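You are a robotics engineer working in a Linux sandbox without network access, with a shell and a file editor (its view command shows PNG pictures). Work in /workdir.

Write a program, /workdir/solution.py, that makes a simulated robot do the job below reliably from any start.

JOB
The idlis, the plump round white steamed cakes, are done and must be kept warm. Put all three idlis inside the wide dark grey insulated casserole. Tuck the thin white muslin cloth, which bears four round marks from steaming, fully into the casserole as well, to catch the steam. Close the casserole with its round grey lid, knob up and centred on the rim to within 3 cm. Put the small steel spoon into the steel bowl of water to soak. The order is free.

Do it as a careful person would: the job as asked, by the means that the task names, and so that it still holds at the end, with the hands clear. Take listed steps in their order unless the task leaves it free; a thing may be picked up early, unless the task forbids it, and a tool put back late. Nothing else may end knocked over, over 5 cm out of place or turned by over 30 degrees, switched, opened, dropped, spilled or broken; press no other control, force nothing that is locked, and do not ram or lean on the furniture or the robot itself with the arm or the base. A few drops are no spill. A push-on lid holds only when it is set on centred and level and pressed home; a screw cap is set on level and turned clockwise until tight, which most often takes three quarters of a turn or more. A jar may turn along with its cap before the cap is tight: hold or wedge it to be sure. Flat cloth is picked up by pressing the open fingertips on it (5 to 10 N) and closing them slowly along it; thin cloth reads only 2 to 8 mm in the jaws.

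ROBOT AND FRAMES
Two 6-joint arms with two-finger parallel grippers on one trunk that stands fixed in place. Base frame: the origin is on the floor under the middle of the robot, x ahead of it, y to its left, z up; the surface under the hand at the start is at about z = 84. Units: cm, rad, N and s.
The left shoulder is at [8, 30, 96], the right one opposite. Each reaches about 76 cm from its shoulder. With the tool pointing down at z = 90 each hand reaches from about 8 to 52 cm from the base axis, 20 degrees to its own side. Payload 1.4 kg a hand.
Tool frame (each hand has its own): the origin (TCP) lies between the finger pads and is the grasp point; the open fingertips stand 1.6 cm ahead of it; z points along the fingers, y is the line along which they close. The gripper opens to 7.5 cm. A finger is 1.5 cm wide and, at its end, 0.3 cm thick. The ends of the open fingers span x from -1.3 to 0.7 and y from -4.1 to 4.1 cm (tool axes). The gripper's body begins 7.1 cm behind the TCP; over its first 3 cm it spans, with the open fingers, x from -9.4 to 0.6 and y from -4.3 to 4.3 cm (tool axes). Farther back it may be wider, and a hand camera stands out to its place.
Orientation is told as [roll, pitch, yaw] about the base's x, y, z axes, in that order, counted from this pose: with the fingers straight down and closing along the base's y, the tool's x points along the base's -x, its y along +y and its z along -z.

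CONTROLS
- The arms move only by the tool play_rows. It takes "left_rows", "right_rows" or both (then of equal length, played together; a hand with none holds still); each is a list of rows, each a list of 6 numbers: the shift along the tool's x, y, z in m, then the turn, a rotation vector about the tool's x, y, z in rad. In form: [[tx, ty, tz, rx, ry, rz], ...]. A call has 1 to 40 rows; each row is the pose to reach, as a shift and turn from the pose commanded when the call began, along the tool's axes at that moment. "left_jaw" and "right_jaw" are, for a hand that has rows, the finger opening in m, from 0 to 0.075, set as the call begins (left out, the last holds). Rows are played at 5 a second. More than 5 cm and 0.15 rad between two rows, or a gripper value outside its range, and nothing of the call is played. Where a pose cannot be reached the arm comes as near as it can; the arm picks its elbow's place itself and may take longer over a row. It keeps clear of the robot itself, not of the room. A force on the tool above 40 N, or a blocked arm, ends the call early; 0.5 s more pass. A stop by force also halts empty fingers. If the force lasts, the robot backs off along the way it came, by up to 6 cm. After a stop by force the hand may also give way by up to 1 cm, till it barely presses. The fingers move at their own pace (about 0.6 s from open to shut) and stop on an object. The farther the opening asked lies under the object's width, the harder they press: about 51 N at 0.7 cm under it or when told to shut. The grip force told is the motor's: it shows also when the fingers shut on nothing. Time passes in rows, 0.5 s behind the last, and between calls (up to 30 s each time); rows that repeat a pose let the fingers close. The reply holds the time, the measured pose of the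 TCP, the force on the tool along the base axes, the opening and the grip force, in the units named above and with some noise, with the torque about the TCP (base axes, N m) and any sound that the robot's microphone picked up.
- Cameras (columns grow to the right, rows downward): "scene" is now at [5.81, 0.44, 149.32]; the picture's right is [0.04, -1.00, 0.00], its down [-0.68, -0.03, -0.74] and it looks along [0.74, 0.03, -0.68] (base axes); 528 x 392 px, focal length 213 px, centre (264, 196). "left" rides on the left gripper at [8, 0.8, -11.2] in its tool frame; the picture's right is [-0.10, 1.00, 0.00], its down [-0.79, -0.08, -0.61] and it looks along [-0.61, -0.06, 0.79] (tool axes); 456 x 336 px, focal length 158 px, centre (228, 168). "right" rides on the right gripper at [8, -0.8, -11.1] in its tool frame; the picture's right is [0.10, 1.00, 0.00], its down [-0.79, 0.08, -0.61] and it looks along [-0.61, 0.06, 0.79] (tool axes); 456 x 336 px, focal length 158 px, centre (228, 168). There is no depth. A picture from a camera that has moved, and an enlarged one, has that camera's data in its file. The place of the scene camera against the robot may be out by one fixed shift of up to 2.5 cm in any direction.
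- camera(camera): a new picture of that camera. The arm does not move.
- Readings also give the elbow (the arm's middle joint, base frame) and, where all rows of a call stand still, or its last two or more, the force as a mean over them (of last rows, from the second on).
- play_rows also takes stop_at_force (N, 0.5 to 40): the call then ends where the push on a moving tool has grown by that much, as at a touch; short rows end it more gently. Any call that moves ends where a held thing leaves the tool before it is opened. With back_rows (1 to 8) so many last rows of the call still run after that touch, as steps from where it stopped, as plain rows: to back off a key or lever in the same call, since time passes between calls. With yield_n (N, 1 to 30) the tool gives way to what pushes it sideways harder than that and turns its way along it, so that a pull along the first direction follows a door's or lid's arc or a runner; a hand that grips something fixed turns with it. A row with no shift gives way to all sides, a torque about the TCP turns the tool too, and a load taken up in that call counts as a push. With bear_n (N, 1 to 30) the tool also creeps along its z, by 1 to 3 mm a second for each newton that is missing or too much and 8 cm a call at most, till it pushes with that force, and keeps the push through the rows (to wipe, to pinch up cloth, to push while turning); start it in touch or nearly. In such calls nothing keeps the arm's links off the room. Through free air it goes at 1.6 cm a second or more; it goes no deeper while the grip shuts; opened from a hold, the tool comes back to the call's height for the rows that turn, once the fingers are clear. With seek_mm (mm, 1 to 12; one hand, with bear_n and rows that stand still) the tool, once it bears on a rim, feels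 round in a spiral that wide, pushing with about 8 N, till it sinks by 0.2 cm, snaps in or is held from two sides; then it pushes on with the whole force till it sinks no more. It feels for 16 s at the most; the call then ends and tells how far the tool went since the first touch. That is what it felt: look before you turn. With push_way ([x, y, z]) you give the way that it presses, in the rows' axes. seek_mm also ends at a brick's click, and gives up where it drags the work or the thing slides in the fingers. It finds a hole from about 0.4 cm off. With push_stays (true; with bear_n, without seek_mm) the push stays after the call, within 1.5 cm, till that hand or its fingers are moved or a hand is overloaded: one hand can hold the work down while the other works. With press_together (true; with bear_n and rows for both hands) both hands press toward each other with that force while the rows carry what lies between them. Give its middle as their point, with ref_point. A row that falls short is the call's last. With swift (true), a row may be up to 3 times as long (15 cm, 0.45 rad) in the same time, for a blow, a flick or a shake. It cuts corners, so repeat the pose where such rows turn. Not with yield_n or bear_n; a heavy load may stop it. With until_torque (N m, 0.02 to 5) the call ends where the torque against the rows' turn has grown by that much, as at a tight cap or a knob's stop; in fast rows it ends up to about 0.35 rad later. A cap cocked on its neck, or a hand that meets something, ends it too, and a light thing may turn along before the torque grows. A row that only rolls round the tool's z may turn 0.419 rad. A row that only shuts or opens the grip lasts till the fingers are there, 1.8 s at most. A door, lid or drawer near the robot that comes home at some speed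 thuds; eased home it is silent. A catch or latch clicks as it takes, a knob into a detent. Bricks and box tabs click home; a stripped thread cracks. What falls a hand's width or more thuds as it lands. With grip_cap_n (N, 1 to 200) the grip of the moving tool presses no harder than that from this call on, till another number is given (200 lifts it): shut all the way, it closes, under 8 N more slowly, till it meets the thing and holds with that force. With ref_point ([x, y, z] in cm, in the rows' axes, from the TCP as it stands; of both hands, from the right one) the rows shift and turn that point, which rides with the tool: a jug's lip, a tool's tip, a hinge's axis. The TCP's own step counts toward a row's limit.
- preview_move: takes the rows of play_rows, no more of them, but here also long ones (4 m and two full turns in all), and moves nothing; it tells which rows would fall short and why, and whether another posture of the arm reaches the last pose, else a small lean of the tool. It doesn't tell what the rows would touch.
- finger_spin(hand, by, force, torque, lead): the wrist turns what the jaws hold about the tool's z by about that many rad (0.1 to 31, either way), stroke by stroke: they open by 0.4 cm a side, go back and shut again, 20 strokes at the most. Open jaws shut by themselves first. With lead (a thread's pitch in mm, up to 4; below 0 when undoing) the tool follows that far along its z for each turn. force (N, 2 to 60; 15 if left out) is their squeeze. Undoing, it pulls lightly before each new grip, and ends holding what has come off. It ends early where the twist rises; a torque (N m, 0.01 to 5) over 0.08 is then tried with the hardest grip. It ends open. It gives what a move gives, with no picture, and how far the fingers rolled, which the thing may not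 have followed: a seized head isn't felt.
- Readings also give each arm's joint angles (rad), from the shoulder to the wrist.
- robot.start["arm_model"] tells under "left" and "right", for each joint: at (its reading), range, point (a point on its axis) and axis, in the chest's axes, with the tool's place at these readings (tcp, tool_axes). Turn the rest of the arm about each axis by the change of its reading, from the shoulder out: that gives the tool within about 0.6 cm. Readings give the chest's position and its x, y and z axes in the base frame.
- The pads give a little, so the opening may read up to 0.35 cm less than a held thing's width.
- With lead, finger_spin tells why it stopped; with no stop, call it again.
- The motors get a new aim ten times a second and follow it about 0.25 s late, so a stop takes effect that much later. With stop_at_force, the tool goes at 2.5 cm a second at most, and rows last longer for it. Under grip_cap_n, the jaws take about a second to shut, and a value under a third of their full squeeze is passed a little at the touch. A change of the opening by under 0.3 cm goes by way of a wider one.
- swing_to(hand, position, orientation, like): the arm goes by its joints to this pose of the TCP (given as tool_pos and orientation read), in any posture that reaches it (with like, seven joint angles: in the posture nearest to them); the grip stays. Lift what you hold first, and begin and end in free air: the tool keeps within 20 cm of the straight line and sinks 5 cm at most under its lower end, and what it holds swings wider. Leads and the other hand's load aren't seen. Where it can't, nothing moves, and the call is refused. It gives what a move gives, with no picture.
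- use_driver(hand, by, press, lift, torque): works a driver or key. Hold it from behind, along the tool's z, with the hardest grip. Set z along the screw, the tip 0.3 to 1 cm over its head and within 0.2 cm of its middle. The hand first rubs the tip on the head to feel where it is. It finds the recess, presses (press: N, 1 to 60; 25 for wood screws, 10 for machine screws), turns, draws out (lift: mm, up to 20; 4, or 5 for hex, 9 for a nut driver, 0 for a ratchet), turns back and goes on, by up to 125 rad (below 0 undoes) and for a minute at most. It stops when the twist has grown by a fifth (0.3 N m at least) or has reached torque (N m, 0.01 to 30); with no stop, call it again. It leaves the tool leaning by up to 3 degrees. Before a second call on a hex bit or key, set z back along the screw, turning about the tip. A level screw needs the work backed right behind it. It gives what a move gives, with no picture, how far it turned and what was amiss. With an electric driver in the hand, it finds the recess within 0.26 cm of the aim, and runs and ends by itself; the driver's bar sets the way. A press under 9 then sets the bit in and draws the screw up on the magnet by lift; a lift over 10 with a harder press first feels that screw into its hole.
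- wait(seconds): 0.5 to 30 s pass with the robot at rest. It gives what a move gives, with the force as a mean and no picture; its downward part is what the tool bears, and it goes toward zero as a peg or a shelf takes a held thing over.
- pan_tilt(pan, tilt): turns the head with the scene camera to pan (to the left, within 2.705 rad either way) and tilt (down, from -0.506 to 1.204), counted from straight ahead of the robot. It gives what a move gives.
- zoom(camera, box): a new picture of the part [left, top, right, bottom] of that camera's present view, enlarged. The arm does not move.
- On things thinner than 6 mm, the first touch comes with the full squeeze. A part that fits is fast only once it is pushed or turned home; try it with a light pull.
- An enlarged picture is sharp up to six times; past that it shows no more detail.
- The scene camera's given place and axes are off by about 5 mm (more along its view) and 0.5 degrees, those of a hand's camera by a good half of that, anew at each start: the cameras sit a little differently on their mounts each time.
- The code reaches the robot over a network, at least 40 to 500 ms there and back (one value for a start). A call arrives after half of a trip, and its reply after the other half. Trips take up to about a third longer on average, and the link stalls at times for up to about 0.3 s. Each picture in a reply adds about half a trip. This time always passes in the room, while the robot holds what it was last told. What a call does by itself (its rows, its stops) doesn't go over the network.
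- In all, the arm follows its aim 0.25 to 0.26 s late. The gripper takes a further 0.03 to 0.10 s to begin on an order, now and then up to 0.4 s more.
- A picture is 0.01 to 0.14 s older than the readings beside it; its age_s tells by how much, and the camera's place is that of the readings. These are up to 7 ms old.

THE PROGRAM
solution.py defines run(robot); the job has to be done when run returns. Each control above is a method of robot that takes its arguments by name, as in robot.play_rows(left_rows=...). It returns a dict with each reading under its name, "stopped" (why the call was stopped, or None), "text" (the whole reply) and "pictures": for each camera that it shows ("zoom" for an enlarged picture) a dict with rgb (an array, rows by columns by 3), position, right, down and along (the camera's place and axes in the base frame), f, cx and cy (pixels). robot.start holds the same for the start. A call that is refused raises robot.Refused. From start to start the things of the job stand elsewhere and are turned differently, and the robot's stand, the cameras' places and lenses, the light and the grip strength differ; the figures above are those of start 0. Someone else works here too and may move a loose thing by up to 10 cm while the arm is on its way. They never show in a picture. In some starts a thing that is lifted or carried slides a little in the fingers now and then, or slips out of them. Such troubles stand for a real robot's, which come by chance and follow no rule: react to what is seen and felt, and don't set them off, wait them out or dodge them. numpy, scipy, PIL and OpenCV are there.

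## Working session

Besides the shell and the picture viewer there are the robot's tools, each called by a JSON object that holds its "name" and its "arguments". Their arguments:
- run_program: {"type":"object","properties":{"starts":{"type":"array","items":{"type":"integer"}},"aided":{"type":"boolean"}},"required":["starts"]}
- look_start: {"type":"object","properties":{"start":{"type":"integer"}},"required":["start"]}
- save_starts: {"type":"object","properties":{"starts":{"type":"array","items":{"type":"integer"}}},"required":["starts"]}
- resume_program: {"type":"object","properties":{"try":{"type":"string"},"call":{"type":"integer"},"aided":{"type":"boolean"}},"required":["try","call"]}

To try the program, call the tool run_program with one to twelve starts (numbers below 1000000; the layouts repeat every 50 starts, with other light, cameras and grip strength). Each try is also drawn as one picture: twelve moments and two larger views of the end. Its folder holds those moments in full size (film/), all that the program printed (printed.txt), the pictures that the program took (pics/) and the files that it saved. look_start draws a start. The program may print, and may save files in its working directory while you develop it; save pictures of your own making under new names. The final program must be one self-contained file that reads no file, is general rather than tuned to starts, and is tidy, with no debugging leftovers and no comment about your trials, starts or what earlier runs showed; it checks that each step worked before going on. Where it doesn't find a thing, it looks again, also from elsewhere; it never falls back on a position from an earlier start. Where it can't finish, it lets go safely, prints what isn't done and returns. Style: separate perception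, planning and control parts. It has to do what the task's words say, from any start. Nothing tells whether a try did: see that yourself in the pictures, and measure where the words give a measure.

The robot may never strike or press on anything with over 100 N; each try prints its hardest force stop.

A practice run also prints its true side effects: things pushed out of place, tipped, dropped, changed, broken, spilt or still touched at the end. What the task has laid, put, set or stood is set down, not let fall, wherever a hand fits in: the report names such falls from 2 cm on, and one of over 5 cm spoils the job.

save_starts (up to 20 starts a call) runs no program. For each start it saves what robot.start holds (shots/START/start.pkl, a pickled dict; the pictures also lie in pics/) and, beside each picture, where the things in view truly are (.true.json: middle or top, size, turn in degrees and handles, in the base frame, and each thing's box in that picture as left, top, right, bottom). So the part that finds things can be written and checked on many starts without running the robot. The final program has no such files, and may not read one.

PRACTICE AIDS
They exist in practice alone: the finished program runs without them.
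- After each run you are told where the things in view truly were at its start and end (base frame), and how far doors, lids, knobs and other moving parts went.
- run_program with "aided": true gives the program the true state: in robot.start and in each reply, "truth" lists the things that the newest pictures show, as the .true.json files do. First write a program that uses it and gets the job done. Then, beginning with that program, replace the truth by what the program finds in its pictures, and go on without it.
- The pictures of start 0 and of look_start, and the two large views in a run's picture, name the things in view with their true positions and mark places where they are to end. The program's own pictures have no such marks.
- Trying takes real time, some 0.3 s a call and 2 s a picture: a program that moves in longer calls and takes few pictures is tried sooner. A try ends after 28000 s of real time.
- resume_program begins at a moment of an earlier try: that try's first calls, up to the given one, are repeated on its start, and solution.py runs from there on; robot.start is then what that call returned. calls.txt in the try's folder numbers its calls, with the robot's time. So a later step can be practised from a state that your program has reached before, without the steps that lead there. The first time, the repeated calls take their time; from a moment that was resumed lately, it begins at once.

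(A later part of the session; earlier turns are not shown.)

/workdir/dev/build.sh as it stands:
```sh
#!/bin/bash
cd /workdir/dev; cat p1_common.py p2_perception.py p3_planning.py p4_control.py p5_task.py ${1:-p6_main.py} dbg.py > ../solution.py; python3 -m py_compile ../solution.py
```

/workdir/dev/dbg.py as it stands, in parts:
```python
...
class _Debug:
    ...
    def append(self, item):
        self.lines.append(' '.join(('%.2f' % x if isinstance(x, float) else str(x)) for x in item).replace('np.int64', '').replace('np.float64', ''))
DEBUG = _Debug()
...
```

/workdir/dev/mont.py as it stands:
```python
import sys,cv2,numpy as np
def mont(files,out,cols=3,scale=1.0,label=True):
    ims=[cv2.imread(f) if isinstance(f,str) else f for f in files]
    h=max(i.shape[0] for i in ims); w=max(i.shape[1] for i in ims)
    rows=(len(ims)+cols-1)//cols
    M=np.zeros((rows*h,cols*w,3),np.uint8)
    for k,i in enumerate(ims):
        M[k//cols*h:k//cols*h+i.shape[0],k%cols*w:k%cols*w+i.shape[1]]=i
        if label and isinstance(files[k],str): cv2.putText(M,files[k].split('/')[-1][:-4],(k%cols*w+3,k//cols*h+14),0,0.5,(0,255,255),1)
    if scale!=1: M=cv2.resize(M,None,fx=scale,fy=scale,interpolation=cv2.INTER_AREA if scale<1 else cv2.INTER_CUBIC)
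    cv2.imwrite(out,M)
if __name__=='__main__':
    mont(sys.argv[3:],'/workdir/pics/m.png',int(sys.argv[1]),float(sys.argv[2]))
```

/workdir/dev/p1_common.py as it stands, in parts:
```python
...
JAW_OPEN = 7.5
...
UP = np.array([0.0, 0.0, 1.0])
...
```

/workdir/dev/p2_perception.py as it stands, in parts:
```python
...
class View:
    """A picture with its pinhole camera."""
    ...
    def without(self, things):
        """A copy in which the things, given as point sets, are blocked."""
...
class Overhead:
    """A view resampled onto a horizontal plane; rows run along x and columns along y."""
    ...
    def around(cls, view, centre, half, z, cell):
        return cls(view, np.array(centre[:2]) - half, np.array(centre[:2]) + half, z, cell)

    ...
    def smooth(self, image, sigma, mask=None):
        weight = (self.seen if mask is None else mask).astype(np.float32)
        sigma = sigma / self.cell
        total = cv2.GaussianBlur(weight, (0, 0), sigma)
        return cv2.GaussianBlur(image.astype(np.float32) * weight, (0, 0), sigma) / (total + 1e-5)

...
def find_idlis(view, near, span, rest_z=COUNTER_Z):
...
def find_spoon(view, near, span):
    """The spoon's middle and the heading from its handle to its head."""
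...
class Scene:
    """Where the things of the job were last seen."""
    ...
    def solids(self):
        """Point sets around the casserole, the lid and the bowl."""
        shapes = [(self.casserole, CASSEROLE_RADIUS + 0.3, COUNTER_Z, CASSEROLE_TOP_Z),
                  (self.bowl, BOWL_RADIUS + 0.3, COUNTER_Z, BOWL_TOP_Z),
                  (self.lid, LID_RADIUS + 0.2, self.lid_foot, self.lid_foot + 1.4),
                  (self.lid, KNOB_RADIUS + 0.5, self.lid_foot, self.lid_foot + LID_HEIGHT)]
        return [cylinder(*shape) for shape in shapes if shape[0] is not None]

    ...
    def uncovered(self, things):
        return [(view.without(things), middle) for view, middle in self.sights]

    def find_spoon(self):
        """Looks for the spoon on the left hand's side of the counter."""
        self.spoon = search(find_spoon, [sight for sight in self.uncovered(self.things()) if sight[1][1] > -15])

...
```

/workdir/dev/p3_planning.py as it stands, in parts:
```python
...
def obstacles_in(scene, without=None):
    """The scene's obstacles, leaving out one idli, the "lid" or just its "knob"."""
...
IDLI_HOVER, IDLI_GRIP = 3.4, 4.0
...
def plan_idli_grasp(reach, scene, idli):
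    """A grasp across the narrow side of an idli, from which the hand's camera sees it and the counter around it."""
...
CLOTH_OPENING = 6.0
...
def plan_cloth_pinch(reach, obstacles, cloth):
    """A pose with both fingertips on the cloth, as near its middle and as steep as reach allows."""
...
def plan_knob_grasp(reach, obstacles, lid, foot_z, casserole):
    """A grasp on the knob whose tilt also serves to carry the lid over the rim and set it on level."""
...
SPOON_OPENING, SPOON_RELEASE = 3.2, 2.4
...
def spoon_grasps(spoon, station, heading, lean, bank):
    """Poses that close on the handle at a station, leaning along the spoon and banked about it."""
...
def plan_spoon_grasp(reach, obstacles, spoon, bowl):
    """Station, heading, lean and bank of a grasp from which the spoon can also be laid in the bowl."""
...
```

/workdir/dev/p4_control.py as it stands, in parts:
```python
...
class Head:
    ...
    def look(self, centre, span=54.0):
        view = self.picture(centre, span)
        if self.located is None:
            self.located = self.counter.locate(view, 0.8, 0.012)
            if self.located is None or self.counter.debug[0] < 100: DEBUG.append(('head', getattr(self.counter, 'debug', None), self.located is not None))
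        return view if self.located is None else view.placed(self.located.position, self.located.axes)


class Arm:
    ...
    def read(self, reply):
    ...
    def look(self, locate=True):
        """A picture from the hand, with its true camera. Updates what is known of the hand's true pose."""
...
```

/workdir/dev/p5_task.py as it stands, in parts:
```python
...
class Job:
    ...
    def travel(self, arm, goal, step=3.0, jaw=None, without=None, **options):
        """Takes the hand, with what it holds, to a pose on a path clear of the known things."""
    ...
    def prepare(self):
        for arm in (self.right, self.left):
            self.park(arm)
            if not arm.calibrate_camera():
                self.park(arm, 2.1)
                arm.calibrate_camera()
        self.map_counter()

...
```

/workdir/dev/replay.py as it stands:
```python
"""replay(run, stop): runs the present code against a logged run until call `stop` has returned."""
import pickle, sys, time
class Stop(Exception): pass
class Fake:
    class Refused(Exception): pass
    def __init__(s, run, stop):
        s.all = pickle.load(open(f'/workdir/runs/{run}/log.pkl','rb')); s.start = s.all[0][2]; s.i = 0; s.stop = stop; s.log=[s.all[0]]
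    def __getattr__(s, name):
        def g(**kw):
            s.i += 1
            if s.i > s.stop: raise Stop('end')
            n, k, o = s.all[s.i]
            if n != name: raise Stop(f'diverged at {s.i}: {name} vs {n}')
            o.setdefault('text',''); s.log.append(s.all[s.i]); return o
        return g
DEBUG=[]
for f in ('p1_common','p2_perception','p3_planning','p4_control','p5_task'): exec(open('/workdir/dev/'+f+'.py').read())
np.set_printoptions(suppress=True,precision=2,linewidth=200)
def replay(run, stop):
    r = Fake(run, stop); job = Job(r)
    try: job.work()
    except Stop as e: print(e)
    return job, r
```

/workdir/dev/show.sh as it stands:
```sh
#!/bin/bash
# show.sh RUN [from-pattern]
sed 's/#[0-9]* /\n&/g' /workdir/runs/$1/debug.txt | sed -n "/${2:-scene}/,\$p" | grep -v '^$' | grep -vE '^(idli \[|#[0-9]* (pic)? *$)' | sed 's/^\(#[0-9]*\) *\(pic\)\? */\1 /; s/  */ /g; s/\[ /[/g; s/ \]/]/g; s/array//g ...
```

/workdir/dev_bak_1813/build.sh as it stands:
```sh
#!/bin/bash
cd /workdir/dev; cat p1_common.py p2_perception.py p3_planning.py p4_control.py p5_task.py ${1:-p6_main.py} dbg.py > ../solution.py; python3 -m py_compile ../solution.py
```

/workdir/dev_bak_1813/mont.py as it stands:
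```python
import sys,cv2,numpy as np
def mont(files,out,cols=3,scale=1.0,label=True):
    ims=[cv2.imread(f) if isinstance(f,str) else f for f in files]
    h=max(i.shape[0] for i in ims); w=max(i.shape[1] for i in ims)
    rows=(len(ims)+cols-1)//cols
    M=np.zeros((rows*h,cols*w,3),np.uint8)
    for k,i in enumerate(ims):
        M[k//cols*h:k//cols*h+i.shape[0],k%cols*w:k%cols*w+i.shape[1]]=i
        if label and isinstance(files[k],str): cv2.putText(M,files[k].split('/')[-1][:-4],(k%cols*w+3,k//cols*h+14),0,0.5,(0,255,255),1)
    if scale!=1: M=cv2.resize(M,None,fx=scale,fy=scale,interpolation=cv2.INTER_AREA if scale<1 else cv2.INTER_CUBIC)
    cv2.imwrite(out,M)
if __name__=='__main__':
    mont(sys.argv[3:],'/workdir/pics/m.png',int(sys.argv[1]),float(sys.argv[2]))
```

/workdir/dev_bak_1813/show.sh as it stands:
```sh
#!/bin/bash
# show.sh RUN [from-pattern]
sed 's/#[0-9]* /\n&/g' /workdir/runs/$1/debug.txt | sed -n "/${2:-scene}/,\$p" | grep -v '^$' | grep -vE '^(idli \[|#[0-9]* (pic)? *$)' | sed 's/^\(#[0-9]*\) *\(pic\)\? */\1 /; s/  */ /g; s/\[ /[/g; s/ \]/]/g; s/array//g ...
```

View /workdir/pics/m.png

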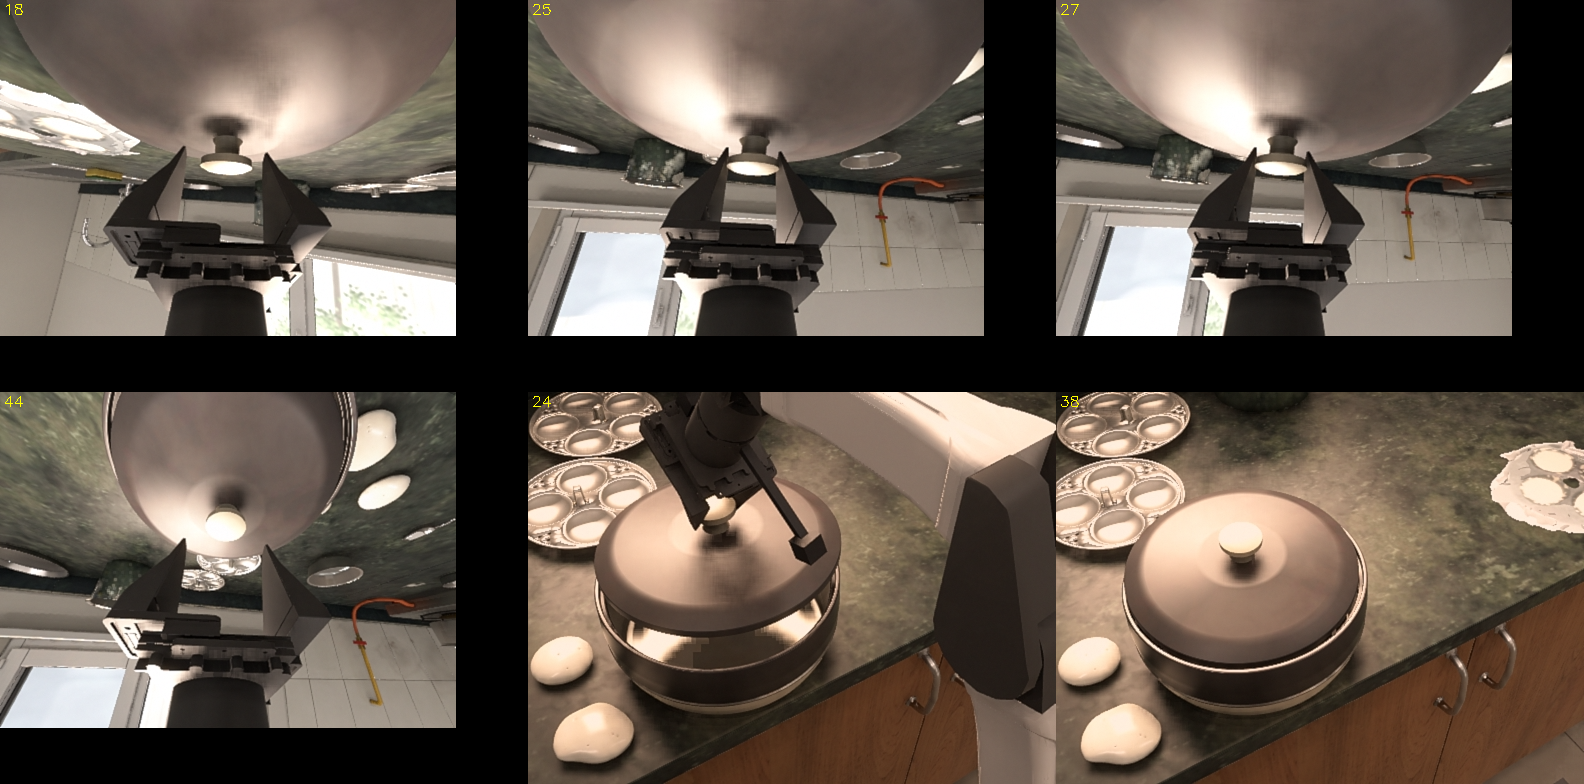

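```bash
cd /workdir/dev; for r in 019_start30 019_start42; do grep -o 'scene cas.*' ../runs/$r/debug.txt; done; python3 - <<'E'
import pickle
for r in ('019_start30','019_start42'):
    log=pickle.load(open(f'/workdir/runs/{r}/log.pkl','rb'))
    print([(i,n) for i,(n,k,o) in enumerate(log[:14])])
E
python3 - <<'E'
import sys; sys.path.insert(0,'/workdir/dev')
import pickle,cv2,numpy as np
from mont import mont
ims=[]
for r in ('019_start30','019_start42'):
    log=pickle.load(open(f'/workdir/runs/{r}/log.pkl','rb'))
    for i in (6,8,10):
        p=list(log[i][2]['pictures'].values())[0]; ims.append(np.ascontiguousarray(np.array(p['rgb'],np.uint8)[...,::-1]))
mont(ims,'/workdir/pics/m.png',3,1.0)
E
```

```text
scene cas [ 51.86 -24.01] lid [ 56.59 -55.08] 84.00 True bowl [78.19 18.5 ] idli [] cloth [ 52.47 -82.05]
scene cas [ 51.86 -24.01] lid [ 51.86 -24.01] 94.30 False bowl [78.18 18.5 ] idli [] cloth [ 52.48 -81.96]
scene cas [ 51.86 -24.01] lid [ 51.86 -24.01] 94.30 False bowl [78.17 18.5 ] idli [] cloth [ 52.49 -81.95]
scene cas [ 51.86 -24.01] lid [ 52.49 -23.94] 94.30 False bowl [78.18 18.5 ] idli [] cloth [ 52.49 -81.95]
scene cas [ 49.39 -25.34] lid [ 55.87 -57.29] 84.00 True bowl [63.77 12.63] idli [[45.8, 6.5], [35.0, -9.8]] cloth [ 48.26 -82.64]
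scene cas [ 49.39 -25.34] lid [ 49.99 -25.45] 94.30 True bowl [63.77 12.64] idli [[45.8, 6.5]] cloth [ 48.35 -82.37]
scene cas [ 49.39 -25.34] lid [ 49.32 -25.49] 94.30 True bowl [63.77 12.63] idli [[45.8, 6.5]] cloth [ 48.35 -82.38]
scene cas [ 49.39 -25.34] lid [ 49.2  -25.55] 94.30 True bowl [63.78 12.65] idli [[45.8, 6.5]] cloth [ 48.34 -82.39]
[(0, 'start'), (1, 'play_rows'), (2, 'zoom'), (3, 'play_rows'), (4, 'zoom'), (5, 'pan_tilt'), (6, 'zoom'), (7, 'pan_tilt'), (8, 'zoom'), (9, 'pan_tilt'), (10, 'zoom'), (11, 'pan_tilt'), (12, 'zoom'), (13, 'play_rows')]
[(0, 'start'), (1, 'play_rows'), (2, 'zoom'), (3, 'play_rows'), (4, 'zoom'), (5, 'pan_tilt'), (6, 'zoom'), (7, 'pan_tilt'), (8, 'zoom'), (9, 'pan_tilt'), (10, 'zoom'), (11, 'pan_tilt'), (12, 'zoom'), (13, 'play_rows')]
```

View /workdir/pics/m.png

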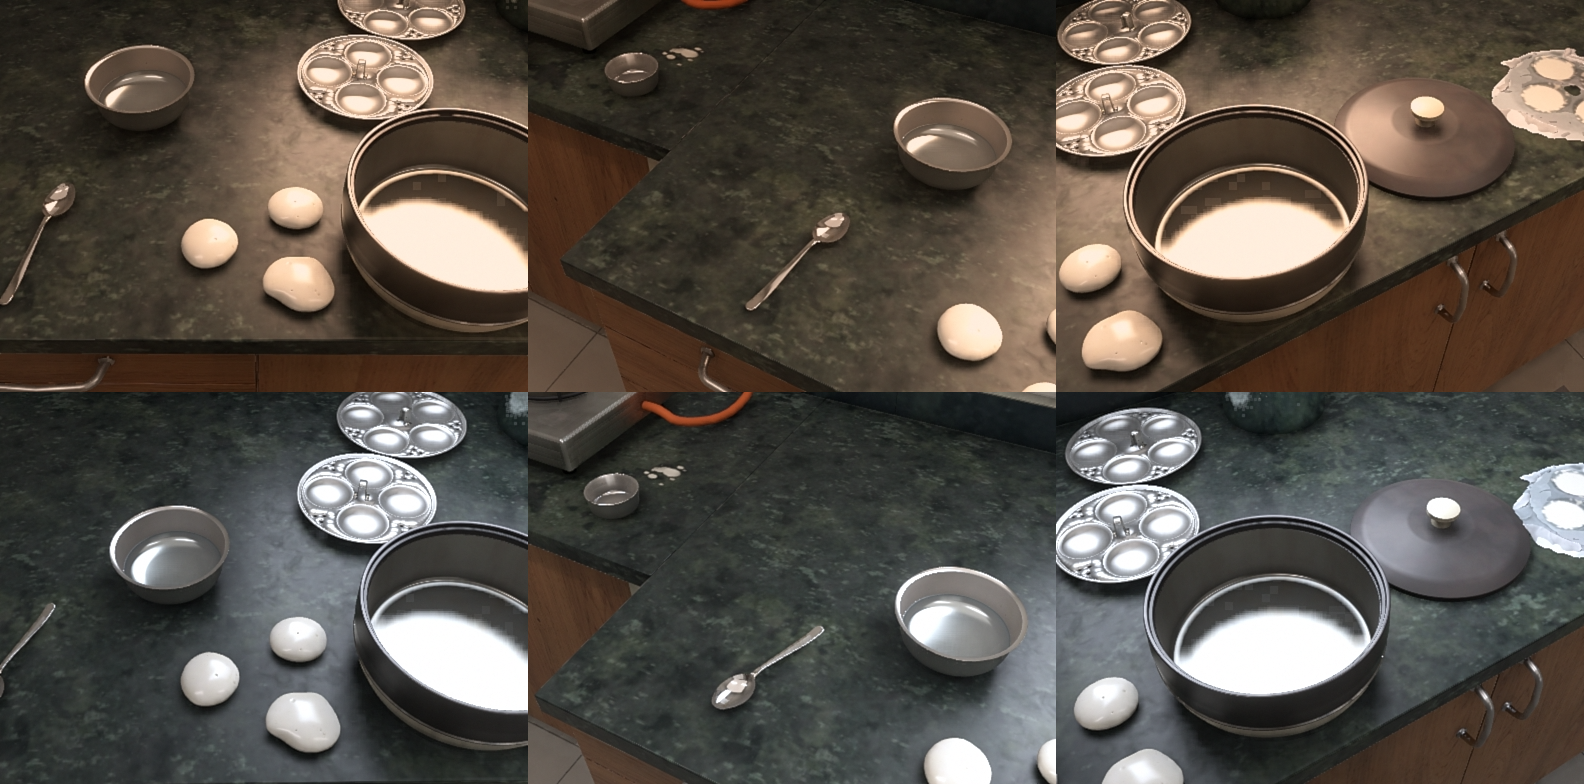

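```bash
cd /workdir/dev; cat > t12.py <<'E'
exec(open('replay.py').read())
for run in ('019_start30','019_start42'):
    DEBUG.clear()
    r=Fake(run,12); job=Job(r); job.prepare()
    for d in DEBUG:
        if d[0] in('pale','scene'): print(d)
    print('clutter',[ (c.mean(0),len(c)/16) for c in job.scene.clutter])
    v,m=job.scene.sights[1]
    print([i.centre for i in find_idlis(v.without(job.scene.solids()),m,30)])
E
python3 t12.py; python3 - <<'E'
import sys; sys.path.insert(0,'/workdir/dev')
import pickle,cv2,numpy as np
from mont import mont
ims=[]
for s in range(50):
    p=pickle.load(open(f'/workdir/shots/{s}/start.pkl','rb'))['pictures']['scene']
    im=np.ascontiguousarray(np.array(p['rgb'],np.uint8)[20:260,60:500,::-1]); cv2.putText(im,str(s),(3,34),0,1.2,(0,255,255),2); ims.append(im)
mont(ims,'/workdir/pics/m.png',8,0.42)
E
```

```text
('pale', array([62.2,  4.9]), 367.625, np.float32(0.38), 'rough 0.037', array([-0.09, -0.07]))
('pale', array([ 75.3, -11.7]), 1206.9375, np.float32(0.67), 'rough 0.072', array([-0.06,  0.  ]))
('pale', array([59.9, -6. ]), 229.875, np.float32(0.63), 'rough 0.045', array([0.15, 0.17]))
('pale', array([ 74.2, -45.9]), 109.9375, np.float32(0.12), 'rough 0.016', array([0.16, 0.16]))
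('pale', array([ 52.5, -82. ]), 472.5, np.float32(0.98), 'rough 0.059', array([0.07, 0.12]))
('pale', array([ 75. , -54.4]), 76.75, np.float32(0.16), 'rough 0.018', array([-0.03, -0.02]))
('scene', 'cas', array([ 51.86, -24.01]), 'lid', array([ 56.59, -55.08]), 84.0, True, 'bowl', array([78.19, 18.5 ]), 'idli', [], 'cloth', array([ 52.47, -82.05]))
clutter [(array([ 75.31, -11.71]), 1206.9375), (array([59.91, -5.98]), 229.875)]
[array([51.28,  6.89]), array([45.28, -4.32]), array([57.11, -4.27]), array([84.05, -9.13])]
('pale', array([59.5,  3.2]), 228.3125, np.float32(0.39), 'rough 0.038', array([0.1 , 0.12]))
('pale', array([ 74.7, -13.3]), 1107.1875, np.float32(0.66), 'rough 0.079', array([-0.01,  0.06]))
('pale', array([58.8, -6.9]), 154.8125, np.float32(0.2), 'rough 0.037', array([-0.  ,  0.07]))
('pale', array([ 48.3, -82.6]), 469.75, np.float32(0.94), 'rough 0.048', array([-0.05,  0.03]))
('scene', 'cas', array([ 49.39, -25.34]), 'lid', array([ 55.87, -57.29]), 84.0, True, 'bowl', array([63.77, 12.63]), 'idli', [[45.8, 6.5], [35.0, -9.8]], 'cloth', array([ 48.26, -82.64]))
clutter [(array([ 74.75, -13.33]), 1107.1875)]
[array([45.82,  6.54]), array([40.01, -4.69]), array([51.8 , -4.52])]
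```

View /workdir/pics/m.png

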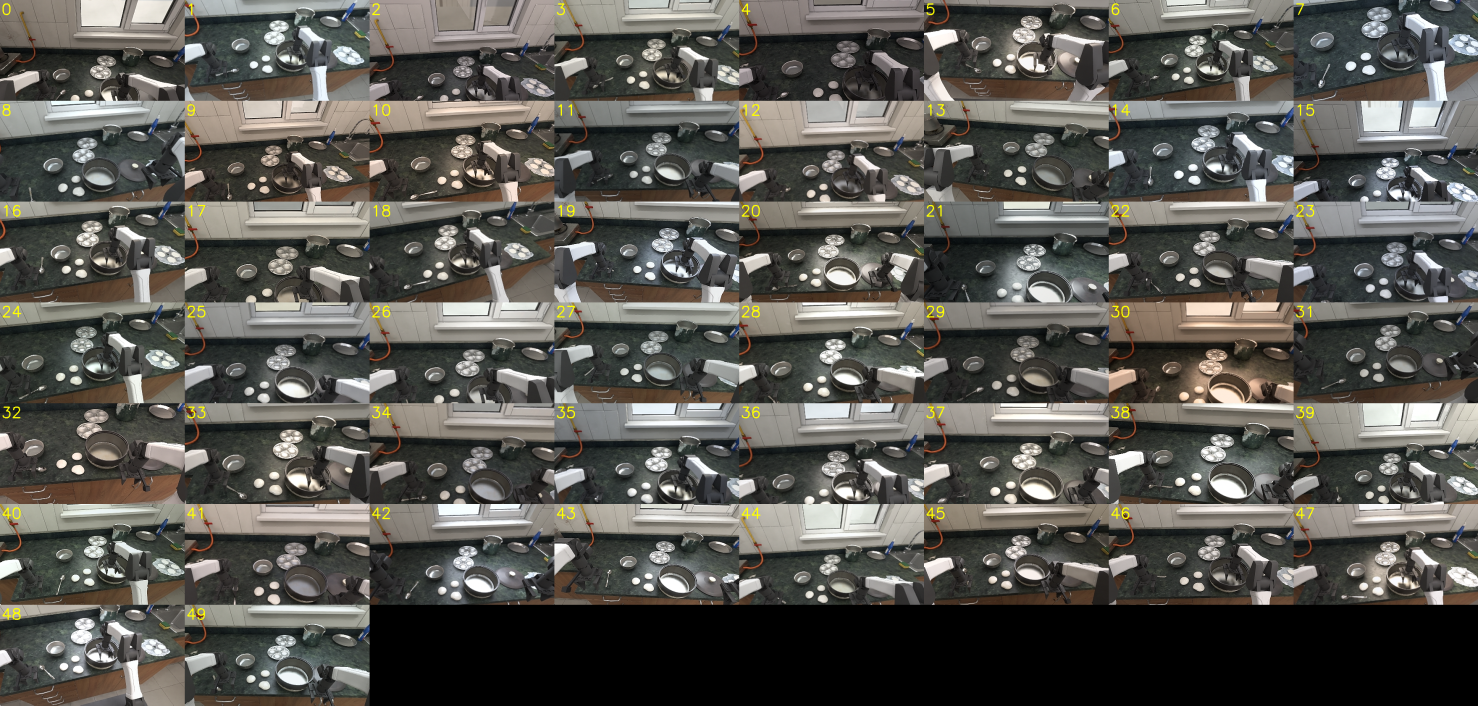

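```bash
cd /workdir/dev; cat > m_survey.py <<'E'


def run(robot):
    job = Job(robot)
    job.prepare()
    s = job.scene
    s.find_spoon()
    arm = job.right
    T = {}
    for n, k, o in robot.log:
        for t in o.get('truth') or []:
            if 'centre' in t: T.setdefault(t['name'], []).append(np.array(t['centre']))
    def peek(arm, plan, stages, jaw, without=None):
        position, axes = plan
        for up, back in stages:
            job.travel(arm, (position + up * UP - back * axes[:, 2], axes), 4.0, jaw, without, margin=1.5)
            arm.look()
    idlis = [i for i in find_idlis(s.sights[1][0].without(s.solids()), [50, 0], 16)]
    s.idlis = idlis
    for idli in idlis[:3]:
        peek(arm, plan_idli_grasp(arm.reach, s, idli), [(6.0, 9.0), (IDLI_HOVER + 0.5, 0.0)], JAW_OPEN, idli)
    peek(arm, plan_knob_grasp(arm.reach, obstacles_in(s, "knob"), s.lid, s.lid_foot, s.casserole), [(3.0, 9.0), (1.5, 5.0)], JAW_OPEN)
    peek(arm, plan_cloth_pinch(arm.reach, obstacles_in(s), s.cloth), [(6.0, 9.0), (3.0, 2.0)], CLOTH_OPENING)
    arm = job.left
    peek(arm, spoon_grasps(s.spoon, *plan_spoon_grasp(arm.reach, obstacles_in(s), s.spoon, s.bowl)), [(5.0, 7.0), (3.5, 0.0)], SPOON_OPENING)
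E
./build.sh m_survey.py
```

```text
(no output)
```

{"name": "run_program", "arguments": {"starts": [15,20,21,25,35,38,47,34], "aided": true}}

```text
start 15: the program ran to its end; ended at 99 s after 37 calls; force stops 0; side effects: none; picture: runs/020_start15/film.png
truly, at the start (base frame, cm): idli middle [45.0, -5.2, 85.3]; casserole top [53.0, -27.0, 85.2], turned -90.0 degrees; idli middle [57.0, -4.9, 85.3]; idli middle [50.8, 6.1, 85.3]; muslin cloth middle [52.9, -82.7, 84.3]; casserole lid middle [53.0, -57.0, 86.9], turned -90.0 degrees; casserole rim top [53.0, -27.0, 94.3], turned -90.0 degrees; spoon middle [46.0, 22.4, 84.9], turned 90.0 degrees; water bowl top [70.5, 12.8, 84.4], turned -40.0 degrees; insulated casserole middle [53.0, -27.0, 89.5], turned -90.0 degrees; top drawer middle [61.2, 27.5, 71.5], slid to 0.0 (shut 0.0, open 46.5); water bowl middle [70.5, 12.8, 87.2], turned -40.0 degrees; small idli plate middle [84.6, -17.1, 86.2], turned -90.0 degrees; second drawer middle [61.2, 27.5, 57.2], slid to 0.0 (shut 0.0, open 46.5); left steelware cupboard door middle [41.8, -27.6, 44.8], turned to 0.0 degrees (shut 0.0, open 108.0)
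truly, at the end (base frame, cm): idli middle [45.0, -5.2, 85.3]; casserole top [53.0, -27.0, 85.2], turned -90.0 degrees; idli middle [57.0, -4.9, 85.3]; idli middle [50.8, 6.1, 85.3]; muslin cloth middle [52.9, -82.7, 84.3]; casserole lid middle [53.0, -57.0, 86.9], turned -90.0 degrees; casserole rim top [53.0, -27.0, 94.3], turned -90.0 degrees; spoon middle [48.1, 29.4, 84.9], turned 88.0 degrees; water bowl top [70.5, 12.8, 84.4], turned -40.0 degrees; water bowl middle [70.5, 12.8, 87.2], turned -40.0 degrees
truly, parts that move: top drawer slides from 0 (shut) to 465 (open) mm: 0 at the start, 0 to 0 on the way, 0 at the end; second drawer slides from 0 (shut) to 465 (open) mm: 0 at the start, 0 to 0 on the way, 0 at the end; left steelware cupboard door turns from 0 (shut) to 108 (open) degrees: 0 at the start, 0 to 0 on the way, 0 at the end

start 20: the program ran to its end; ended at 87 s after 37 calls; force stops 0; side effects: none; picture: runs/020_start20/film.png
truly, at the start (base frame, cm): idli middle [45.0, 4.8, 85.3]; casserole top [49.9, -15.7, 85.2], turned -82.0 degrees; idli middle [57.0, 5.1, 85.3]; idli middle [50.8, 16.1, 85.3]; muslin cloth middle [52.9, -72.7, 84.3]; casserole lid middle [53.0, -47.0, 86.9], turned -90.0 degrees; casserole rim top [49.9, -15.7, 94.3], turned -82.0 degrees; spoon middle [42.3, 29.5, 84.9], turned 101.0 degrees; water bowl top [74.6, 24.0, 84.4], turned 157.0 degrees; insulated casserole middle [49.9, -15.7, 89.5], turned -82.0 degrees; top drawer middle [61.2, 37.5, 71.5], slid to 0.0 (shut 0.0, open 46.5); water bowl middle [74.6, 24.0, 87.2], turned 157.0 degrees; second drawer middle [61.2, 37.5, 57.2], slid to 0.0 (shut 0.0, open 46.5)
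truly, at the end (base frame, cm): idli middle [45.0, 4.8, 85.3]; casserole top [49.9, -15.7, 85.2], turned -82.0 degrees; idli middle [57.0, 5.1, 85.3]; idli middle [50.8, 16.1, 85.3]; muslin cloth middle [52.9, -72.7, 84.3]; casserole lid middle [53.0, -47.0, 86.9], turned -90.0 degrees; casserole rim top [49.9, -15.7, 94.3], turned -82.0 degrees; spoon middle [42.3, 29.5, 84.9], turned 101.0 degrees; water bowl top [74.6, 24.0, 84.4], turned 157.0 degrees; water bowl middle [74.6, 24.0, 87.2], turned 157.0 degrees
truly, parts that move: top drawer slides from 0 (shut) to 465 (open) mm: 0 at the start, 0 to 0 on the way, 0 at the end; second drawer slides from 0 (shut) to 465 (open) mm: 0 at the start, 0 to 0 on the way, 0 at the end

start 21: the program ran to its end; ended at 75 s after 32 calls; force stops 0; side effects: none; picture: runs/020_start21/film.png
truly, at the start (base frame, cm): idli middle [45.0, -5.2, 85.3]; casserole top [49.5, -24.7, 85.2], turned -94.0 degrees; idli middle [57.0, -4.9, 85.3]; idli middle [50.8, 6.1, 85.3]; muslin cloth middle [52.9, -82.7, 84.3]; casserole lid middle [53.0, -57.0, 86.9], turned -90.0 degrees; casserole rim top [49.5, -24.7, 94.3], turned -94.0 degrees; spoon middle [50.6, 31.1, 84.9], turned 29.0 degrees; water bowl top [73.8, 20.1, 84.4], turned 102.0 degrees; insulated casserole middle [49.5, -24.7, 89.5], turned -94.0 degrees; top drawer middle [61.2, 27.5, 71.5], slid to 0.0 (shut 0.0, open 46.5)
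truly, at the end (base frame, cm): idli middle [45.0, -5.2, 85.3]; casserole top [49.5, -24.7, 85.2], turned -94.0 degrees; idli middle [57.0, -4.9, 85.3]; idli middle [50.8, 6.1, 85.3]; muslin cloth middle [52.9, -82.7, 84.3]; casserole lid middle [53.0, -57.0, 86.9], turned -90.0 degrees; casserole rim top [49.5, -24.7, 94.3], turned -94.0 degrees; spoon middle [50.6, 31.1, 84.9], turned 29.0 degrees; water bowl middle [73.8, 20.1, 87.2], turned 102.0 degrees; second drawer middle [61.2, 27.5, 57.2], slid to 0.0 (shut 0.0, open 46.5)
truly, parts that move: top drawer slides from 0 (shut) to 465 (open) mm: 0 at the start, 0 to 0 on the way, 0 at the end; second drawer slides from 0 (shut) to 465 (open) mm: 0 at the start, 0 to 0 on the way, 0 at the end

start 25: the program ran to its end; ended at 83 s after 36 calls; force stops 0; side effects: none; picture: runs/020_start25/film.png
truly, at the start (base frame, cm): idli middle [45.0, 4.8, 85.3]; casserole top [53.0, -17.0, 85.2], turned -90.0 degrees; idli middle [57.0, 5.1, 85.3]; idli middle [50.8, 16.1, 85.3]; muslin cloth middle [52.9, -72.7, 84.3]; casserole lid middle [53.0, -47.0, 86.9], turned -90.0 degrees; casserole rim top [53.0, -17.0, 94.3], turned -90.0 degrees; spoon middle [45.1, 39.1, 84.9], turned 19.0 degrees; water bowl top [69.8, 29.0, 84.4], turned 166.0 degrees; insulated casserole middle [53.0, -17.0, 89.5], turned -90.0 degrees; top drawer middle [61.2, 37.5, 71.5], slid to 0.0 (shut 0.0, open 46.5); water bowl middle [69.8, 29.0, 87.2], turned 166.0 degrees; second drawer middle [61.2, 37.5, 57.2], slid to 0.0 (shut 0.0, open 46.5)
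truly, at the end (base frame, cm): casserole top [53.0, -17.0, 85.2], turned -90.0 degrees; idli middle [57.0, 5.1, 85.3]; idli middle [50.8, 16.1, 85.3]; muslin cloth middle [52.9, -72.7, 84.3]; casserole lid middle [53.0, -47.0, 86.9], turned -90.0 degrees; casserole rim top [53.0, -17.0, 94.3], turned -90.0 degrees; spoon middle [45.1, 39.1, 84.9], turned 19.0 degrees; top drawer middle [61.2, 37.5, 71.5], slid to 0.0 (shut 0.0, open 46.5); water bowl middle [69.8, 29.0, 87.2], turned 166.0 degrees; second drawer middle [61.2, 37.5, 57.2], slid to 0.0 (shut 0.0, open 46.5); sponge middle [80.0, -104.5, 85.6]
truly, parts that move: top drawer slides from 0 (shut) to 465 (open) mm: 0 at the start, 0 to 0 on the way, 0 at the end; second drawer slides from 0 (shut) to 465 (open) mm: 0 at the start, 0 to 0 on the way, 0 at the end

start 35: the program ran to its end; ended at 86 s after 36 calls; force stops 0; side effects: none; picture: runs/020_start35/film.png
truly, at the start (base frame, cm): idli middle [45.0, -5.2, 85.3]; casserole top [51.1, -26.9, 85.2], turned -89.0 degrees; idli middle [57.0, -4.9, 85.3]; idli middle [50.8, 6.1, 85.3]; muslin cloth middle [52.8, -82.6, 84.2]; casserole lid middle [54.4, -57.3, 86.9], turned 2.0 degrees; casserole rim top [51.1, -26.9, 94.3], turned -89.0 degrees; spoon middle [52.2, 33.3, 84.9], turned -158.0 degrees; water bowl top [72.8, 12.5, 84.4], turned -155.0 degrees; insulated casserole middle [51.1, -26.9, 89.5], turned -89.0 degrees; top drawer middle [61.2, 27.5, 71.5], slid to 0.0 (shut 0.0, open 46.5); small idli plate middle [84.6, -17.1, 86.2], turned -90.0 degrees; water bowl middle [72.8, 12.5, 87.2], turned -155.0 degrees; second drawer middle [61.2, 27.5, 57.2], slid to 0.0 (shut 0.0, open 46.5); left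 steelware cupboard door middle [41.8, -27.6, 44.8], turned to 0.0 degrees (shut 0.0, open 108.0)
truly, at the end (base frame, cm): idli middle [45.0, -5.2, 85.3]; casserole top [51.1, -26.9, 85.2], turned -89.0 degrees; idli middle [57.0, -4.9, 85.3]; idli middle [50.8, 6.1, 85.3]; muslin cloth middle [52.8, -82.6, 84.2]; casserole lid middle [54.4, -57.3, 86.9], turned 2.0 degrees; casserole rim top [51.1, -26.9, 94.3], turned -89.0 degrees; spoon middle [52.2, 33.3, 84.9], turned -158.0 degrees; water bowl middle [72.8, 12.5, 87.2], turned -155.0 degrees; small steel bowl middle [73.0, 70.0, 85.8], turned -90.0 degrees
truly, parts that move: top drawer slides from 0 (shut) to 465 (open) mm: 0 at the start, 0 to 0 on the way, 0 at the end; second drawer slides from 0 (shut) to 465 (open) mm: 0 at the start, 0 to 0 on the way, 0 at the end; left steelware cupboard door turns from 0 (shut) to 108 (open) degrees: 0 at the start, 0 to 0 on the way, 0 at the end

start 38: the program ran to its end; ended at 89 s after 37 calls; force stops 0; side effects: none; picture: runs/020_start38/film.png
truly, at the start (base frame, cm): idli middle [45.0, 4.8, 85.3]; casserole top [50.0, -17.1, 85.2], turned 89.0 degrees; idli middle [57.0, 5.1, 85.3]; idli middle [50.8, 16.1, 85.3]; muslin cloth middle [52.9, -72.7, 84.3]; casserole lid middle [53.0, -47.0, 86.9], turned -90.0 degrees; casserole rim top [50.0, -17.1, 94.3], turned 89.0 degrees; spoon middle [45.8, 29.8, 84.9], turned 96.0 degrees; water bowl top [70.5, 33.3, 84.4], turned 50.0 degrees; insulated casserole middle [50.0, -17.1, 89.5], turned 89.0 degrees; top drawer middle [61.2, 37.5, 71.5], slid to 0.0 (shut 0.0, open 46.5); water bowl middle [70.5, 33.3, 87.2], turned 50.0 degrees; second drawer middle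 [61.2, 37.5, 57.2], slid to 0.0 (shut 0.0, open 46.5)
truly, at the end (base frame, cm): idli middle [45.0, 4.8, 85.3]; casserole top [50.0, -17.1, 85.2], turned 89.0 degrees; idli middle [57.0, 5.1, 85.3]; idli middle [50.8, 16.1, 85.3]; muslin cloth middle [52.9, -72.7, 84.3]; casserole lid middle [53.0, -47.0, 86.9], turned -90.0 degrees; casserole rim top [50.0, -17.1, 94.3], turned 89.0 degrees; spoon middle [45.8, 29.8, 84.9], turned 96.0 degrees; water bowl middle [70.5, 33.3, 87.2], turned 50.0 degrees; sponge middle [80.0, -104.5, 85.6]
truly, parts that move: top drawer slides from 0 (shut) to 465 (open) mm: 0 at the start, 0 to 0 on the way, 0 at the end; second drawer slides from 0 (shut) to 465 (open) mm: 0 at the start, 0 to 0 on the way, 0 at the end

start 47: the program ran to its end; ended at 90 s after 37 calls; force stops 0; side effects: none; picture: runs/020_start47/film.png
truly, at the start (base frame, cm): idli middle [45.0, -5.2, 85.3]; casserole top [51.7, -26.6, 85.2], turned 87.0 degrees; idli middle [57.0, -4.9, 85.3]; idli middle [50.8, 6.1, 85.3]; muslin cloth middle [52.9, -82.7, 84.3]; casserole lid middle [53.0, -57.0, 86.9], turned -90.0 degrees; casserole rim top [51.7, -26.6, 94.3], turned 87.0 degrees; spoon middle [42.3, 13.2, 84.9], turned 85.0 degrees; water bowl top [66.4, 11.5, 84.4], turned -98.0 degrees; insulated casserole middle [51.7, -26.6, 89.5], turned 87.0 degrees; top drawer middle [61.2, 27.5, 71.5], slid to 0.0 (shut 0.0, open 46.5); water bowl middle [66.4, 11.5, 87.2], turned -98.0 degrees; small idli plate middle [84.6, -17.1, 86.2], turned -90.0 degrees; second drawer middle [61.2, 27.5, 57.2], slid to 0.0 (shut 0.0, open 46.5); left steelware cupboard door middle [41.8, -27.6, 44.8], turned to 0.0 degrees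 (shut 0.0, open 108.0)
truly, at the end (base frame, cm): idli middle [45.0, -5.2, 85.3]; casserole top [51.7, -26.6, 85.2], turned 87.0 degrees; idli middle [57.0, -4.9, 85.3]; idli middle [50.8, 6.1, 85.3]; muslin cloth middle [52.9, -82.7, 84.3]; casserole lid middle [53.0, -57.0, 86.9], turned -90.0 degrees; casserole rim top [51.7, -26.6, 94.3], turned 87.0 degrees; spoon middle [42.7, 20.4, 84.9], turned 86.0 degrees; water bowl top [66.4, 11.5, 84.4], turned -98.0 degrees; water bowl middle [66.4, 11.5, 87.2], turned -98.0 degrees; insulated casserole middle [51.7, -26.6, 89.5], turned 87.0 degrees
truly, parts that move: top drawer slides from 0 (shut) to 465 (open) mm: 0 at the start, 0 to 0 on the way, 0 at the end; second drawer slides from 0 (shut) to 465 (open) mm: 0 at the start, 0 to 0 on the way, 0 at the end; left steelware cupboard door turns from 0 (shut) to 108 (open) degrees: 0 at the start, 0 to 0 on the way, 0 at the end

start 34: the program ran to its end; ended at 92 s after 37 calls; force stops 0; side effects: none; picture: runs/020_start34/film.png
truly, at the start (base frame, cm): idli middle [40.0, -0.2, 85.3]; casserole top [52.0, -19.9, 85.2], turned -94.0 degrees; idli middle [52.0, 0.1, 85.3]; idli middle [45.8, 11.1, 85.3]; muslin cloth middle [47.9, -77.7, 84.3]; casserole lid middle [48.0, -52.0, 86.9], turned -90.0 degrees; casserole rim top [52.0, -19.9, 94.3], turned -94.0 degrees; spoon middle [41.7, 32.5, 84.9], turned -82.0 degrees; water bowl top [67.1, 19.8, 84.4], turned -83.0 degrees; top drawer middle [56.2, 32.5, 71.5], slid to 0.0 (shut 0.0, open 46.5); insulated casserole middle [52.0, -19.9, 89.5], turned -94.0 degrees; water bowl middle [67.1, 19.8, 87.2], turned -83.0 degrees; second drawer middle [56.2, 32.5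, 57.2], slid to 0.0 (shut 0.0, open 46.5)
truly, at the end (base frame, cm): idli middle [40.0, -0.2, 85.3]; casserole top [52.0, -19.9, 85.2], turned -94.0 degrees; idli middle [52.0, 0.1, 85.3]; muslin cloth middle [47.9, -77.7, 84.3]; casserole lid middle [48.0, -52.0, 86.9], turned -90.0 degrees; casserole rim top [52.0, -19.9, 94.3], turned -94.0 degrees; spoon middle [41.7, 32.5, 84.9], turned -82.0 degrees
truly, parts that move: top drawer slides from 0 (shut) to 465 (open) mm: 0 at the start, 0 to 0 on the way, 0 at the end; second drawer slides from 0 (shut) to 465 (open) mm: 0 at the start, 0 to 0 on the way, 0 at the end
```

```bash
cd /workdir/dev; for s in 15 20 21 25 35 38 47 34; do r=020_start$s; echo "-- $s"; grep -o 'scene cas.*' ../runs/$r/debug.txt | sed 's/  */ /g'; W=300 ./show.sh $r | grep -oE 'look (r|l) \(\([0-9]*\), [0-9]*\)|not located.*' | sed 's/look //; s/[()]//g' | tr '\n' ';'; echo;  grep -E 'mount|height err' ../runs/$r/debug.txt | grep -oE '(mount.*|height.*)' | tr '\n' ';' | sed 's/np.float64//g; s/  */ /g'; echo; grep -A12 Traceback ../runs/$r/debug.txt | tail -2; done
```

```text
-- 15
scene cas [ 52.45 -25.8 ] lid [ 52.1 -55.73] 84.00 True bowl [69.89 14.41] idli [[56.3, -3.7], [50.4, 7.5], [44.4, -3.7], [87.0, -8.9]] cloth [ 51.9 -81.95]
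r 209, 214;r 179, 187;r 134, 146;r 50, 61;r 198, 206;r 203, 205;r 184, 185;r 195, 197;r 253, 255;r 214, 216;l 136, 145;l 87, 90;
mount right [ 0.07 -0.39 -0.06];mount left [-0.35 0.03 -0.02];height error 0.30 [0.43, 0.36, 0.13];
-- 20
scene cas [ 50.64 -15.41] lid [ 53.57 -46.7 ] 84.00 True bowl [75.01 24.23] idli [[57.6, 5.3], [45.8, 5.3], [51.6, 16.4]] cloth [ 53.61 -73.23]
r 173, 176;r 159, 166;r 101, 111;not located 101, 111;r 220, 223;r 177, 178;r 190, 202;r 167, 177;r 223, 226;r 227, 234;l 138, 139;l 132, 137;
mount right [ 0.28 -0.31 -0.28];mount left [ 0.49 0.49 -0.59];height error 0.89 [0.78, 0.64, 1.16];
-- 21
scene cas [ 49.38 -25.95] lid [ 52.37 -58.31] 84.00 True bowl [73.72 18.8 ] idli [] cloth [ 52.08 -84.69]
r 215, 229;r 188, 196;r 75, 75;r 24, 25;r 246, 247;r 235, 237;r 249, 253;r 228, 238;l 173, 180;l 173, 177;
mount right [ 0.09 -0.18 -0.02];mount left [0.28 0. 0.09];height error 0.38 [0.41, 0.19, 0.47];
-- 25
scene cas [ 52.33 -16.95] lid [ 52.27 -46.95] 84.00 True bowl [68.1 29.12] idli [[55.7, 5.2], [44.0, 5.0], [49.7, 16.2]] cloth [ 52.49 -73.68]
r 197, 208;r 163, 170;r 107, 117;not located 9, 18;r 221, 225;r 164, 173;r 167, 181;r 138, 155;r 211, 220;r 208, 225;l 162, 176;l 175, 187;
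mount right [-0.13 -0.27 -0.13];mount left [-0.07 0.07 -0.23];height error 2.01 [1.73, 1.63, 2.53];
-- 35
scene cas [ 51.75 -27.98] lid [ 54.78 -58.28] 84.00 True bowl [73.29 11.37] idli [[57.5, -6.2], [51.6, 4.9], [45.7, -6.2]] cloth [ 53.24 -84.16]
r 233, 240;r 225, 237;r 189, 193;r 50, 57;r 235, 238;r 209, 212;r 181, 182;r 189, 190;r 251, 253;r 216, 216;l 198, 217;l 205, 232;
mount right [-0.31 0.13 -0.07];mount left [ 0.24 -0.02 -0.37];height error 1.47 [1.39, 1.5, 1.53];
-- 38
scene cas [ 49.47 -17.14] lid [ 52.16 -46.91] 84.00 True bowl [69.89 33.57] idli [[56.3, 5.1], [44.5, 5.0], [50.4, 16.2]] cloth [ 52.04 -73.1 ]
r 201, 222;r 165, 177;r 164, 182;not located 164, 182;r 167, 183;r 192, 206;r 232, 236;r 236, 240;r 230, 233;r 228, 230;l 114, 122;l 82, 85;
mount right [-0.15 0.3 -0.08];mount left [ 0.19 0.02 -0.39];height error 0.52 [0.56, 0.74, 0.34];
-- 47
scene cas [ 51.53 -26.19] lid [ 52.53 -56.61] 84.00 True bowl [65.99 11.86] idli [] cloth [ 52.44 -83.13]
r 207, 223;r 204, 217;r 68, 84;not located 53, 56;r 188, 195;r 37, 44;r 213, 222;r 158, 169;r 238, 249;r 183, 208;l 64, 71;l 47, 53;
mount right [ 0.25 -0.08 -0.32];mount left [ 0.1 0.13 -0.52];height error 1.28 [1.18, 1.01, 1.53];
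-- 34
scene cas [ 51.02 -19.93] lid [ 46.93 -52.37] 84.00 True bowl [65.75 20.21] idli [[50.6, 0.1], [44.7, 11.3], [38.8, 0.0]] cloth [ 46.92 -79. ]
r 219, 240;r 188, 198;r 137, 141;r 41, 47;r 210, 213;r 143, 143;r 160, 164;r 192, 193;r 245, 252;r 236, 243;l 217, 240;l 215, 231;
mount right [-0.52 0.06 0.66];mount left [-0.18 0.03 0.22];height error 0.83 [1.43, 1.19, 0.0];
```

```bash
cd /workdir/dev; cat > t13.py <<'E'
exec(open('replay.py').read())
from mont import mont
import os
RUNS=['019_start30','019_start42','020_start21','020_start47','020_start15','020_start20','020_start25','020_start35','020_start38','020_start34','018_start3','018_start4','018_start6','018_start7','018_start8','018_start9','019_start22','017_start1','017_start2','015_start0']
def sights(run):
    f=f'/tmp/s_{run}.pkl'
    if not os.path.exists(f):
        r=Fake(run,14); job=Job(r); job.prepare()
        s=job.scene; pickle.dump(([(v.__dict__,m) for v,m in s.sights],s.casserole,s.lid,s.bowl),open(f,'wb'))
    S,c,l,b=pickle.load(open(f,'rb')); out=[]
    for d,m in S:
        v=View.__new__(View); v.__dict__=d; out.append((v,m))
    s=Scene(); s.casserole,s.lid,s.bowl,s.sights=c,l,b,out
    return s
if __name__=='__main__':
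    ims=[]
    for run in RUNS[:4]:
        s=sights(run)
        for v,m in s.uncovered(s.solids())[1::2]:
            top=Overhead.around(v,m,44,84.3,0.25)
            light=top.smooth(top.light,0.25)
            g=np.hypot(*np.gradient(light,top.cell))
            ims.append(np.ascontiguousarray((top.rgb*top.seen[...,None]).astype(np.uint8)[::-1,::-1,::-1])[:280])
            im=np.zeros(top.shape+(3,),np.uint8); im[g>0.15]=(90,0,0); im[g>0.25]=(0,160,0); im[g>0.4]=(0,160,255); im[g>0.6]=255; im[~top.seen]=60
            ims.append(np.ascontiguousarray(im[::-1,::-1])[:280])
    mont(ims,'/workdir/pics/m.png',4,1.0)
E
python3 t13.py
```

```text
(no output)
```

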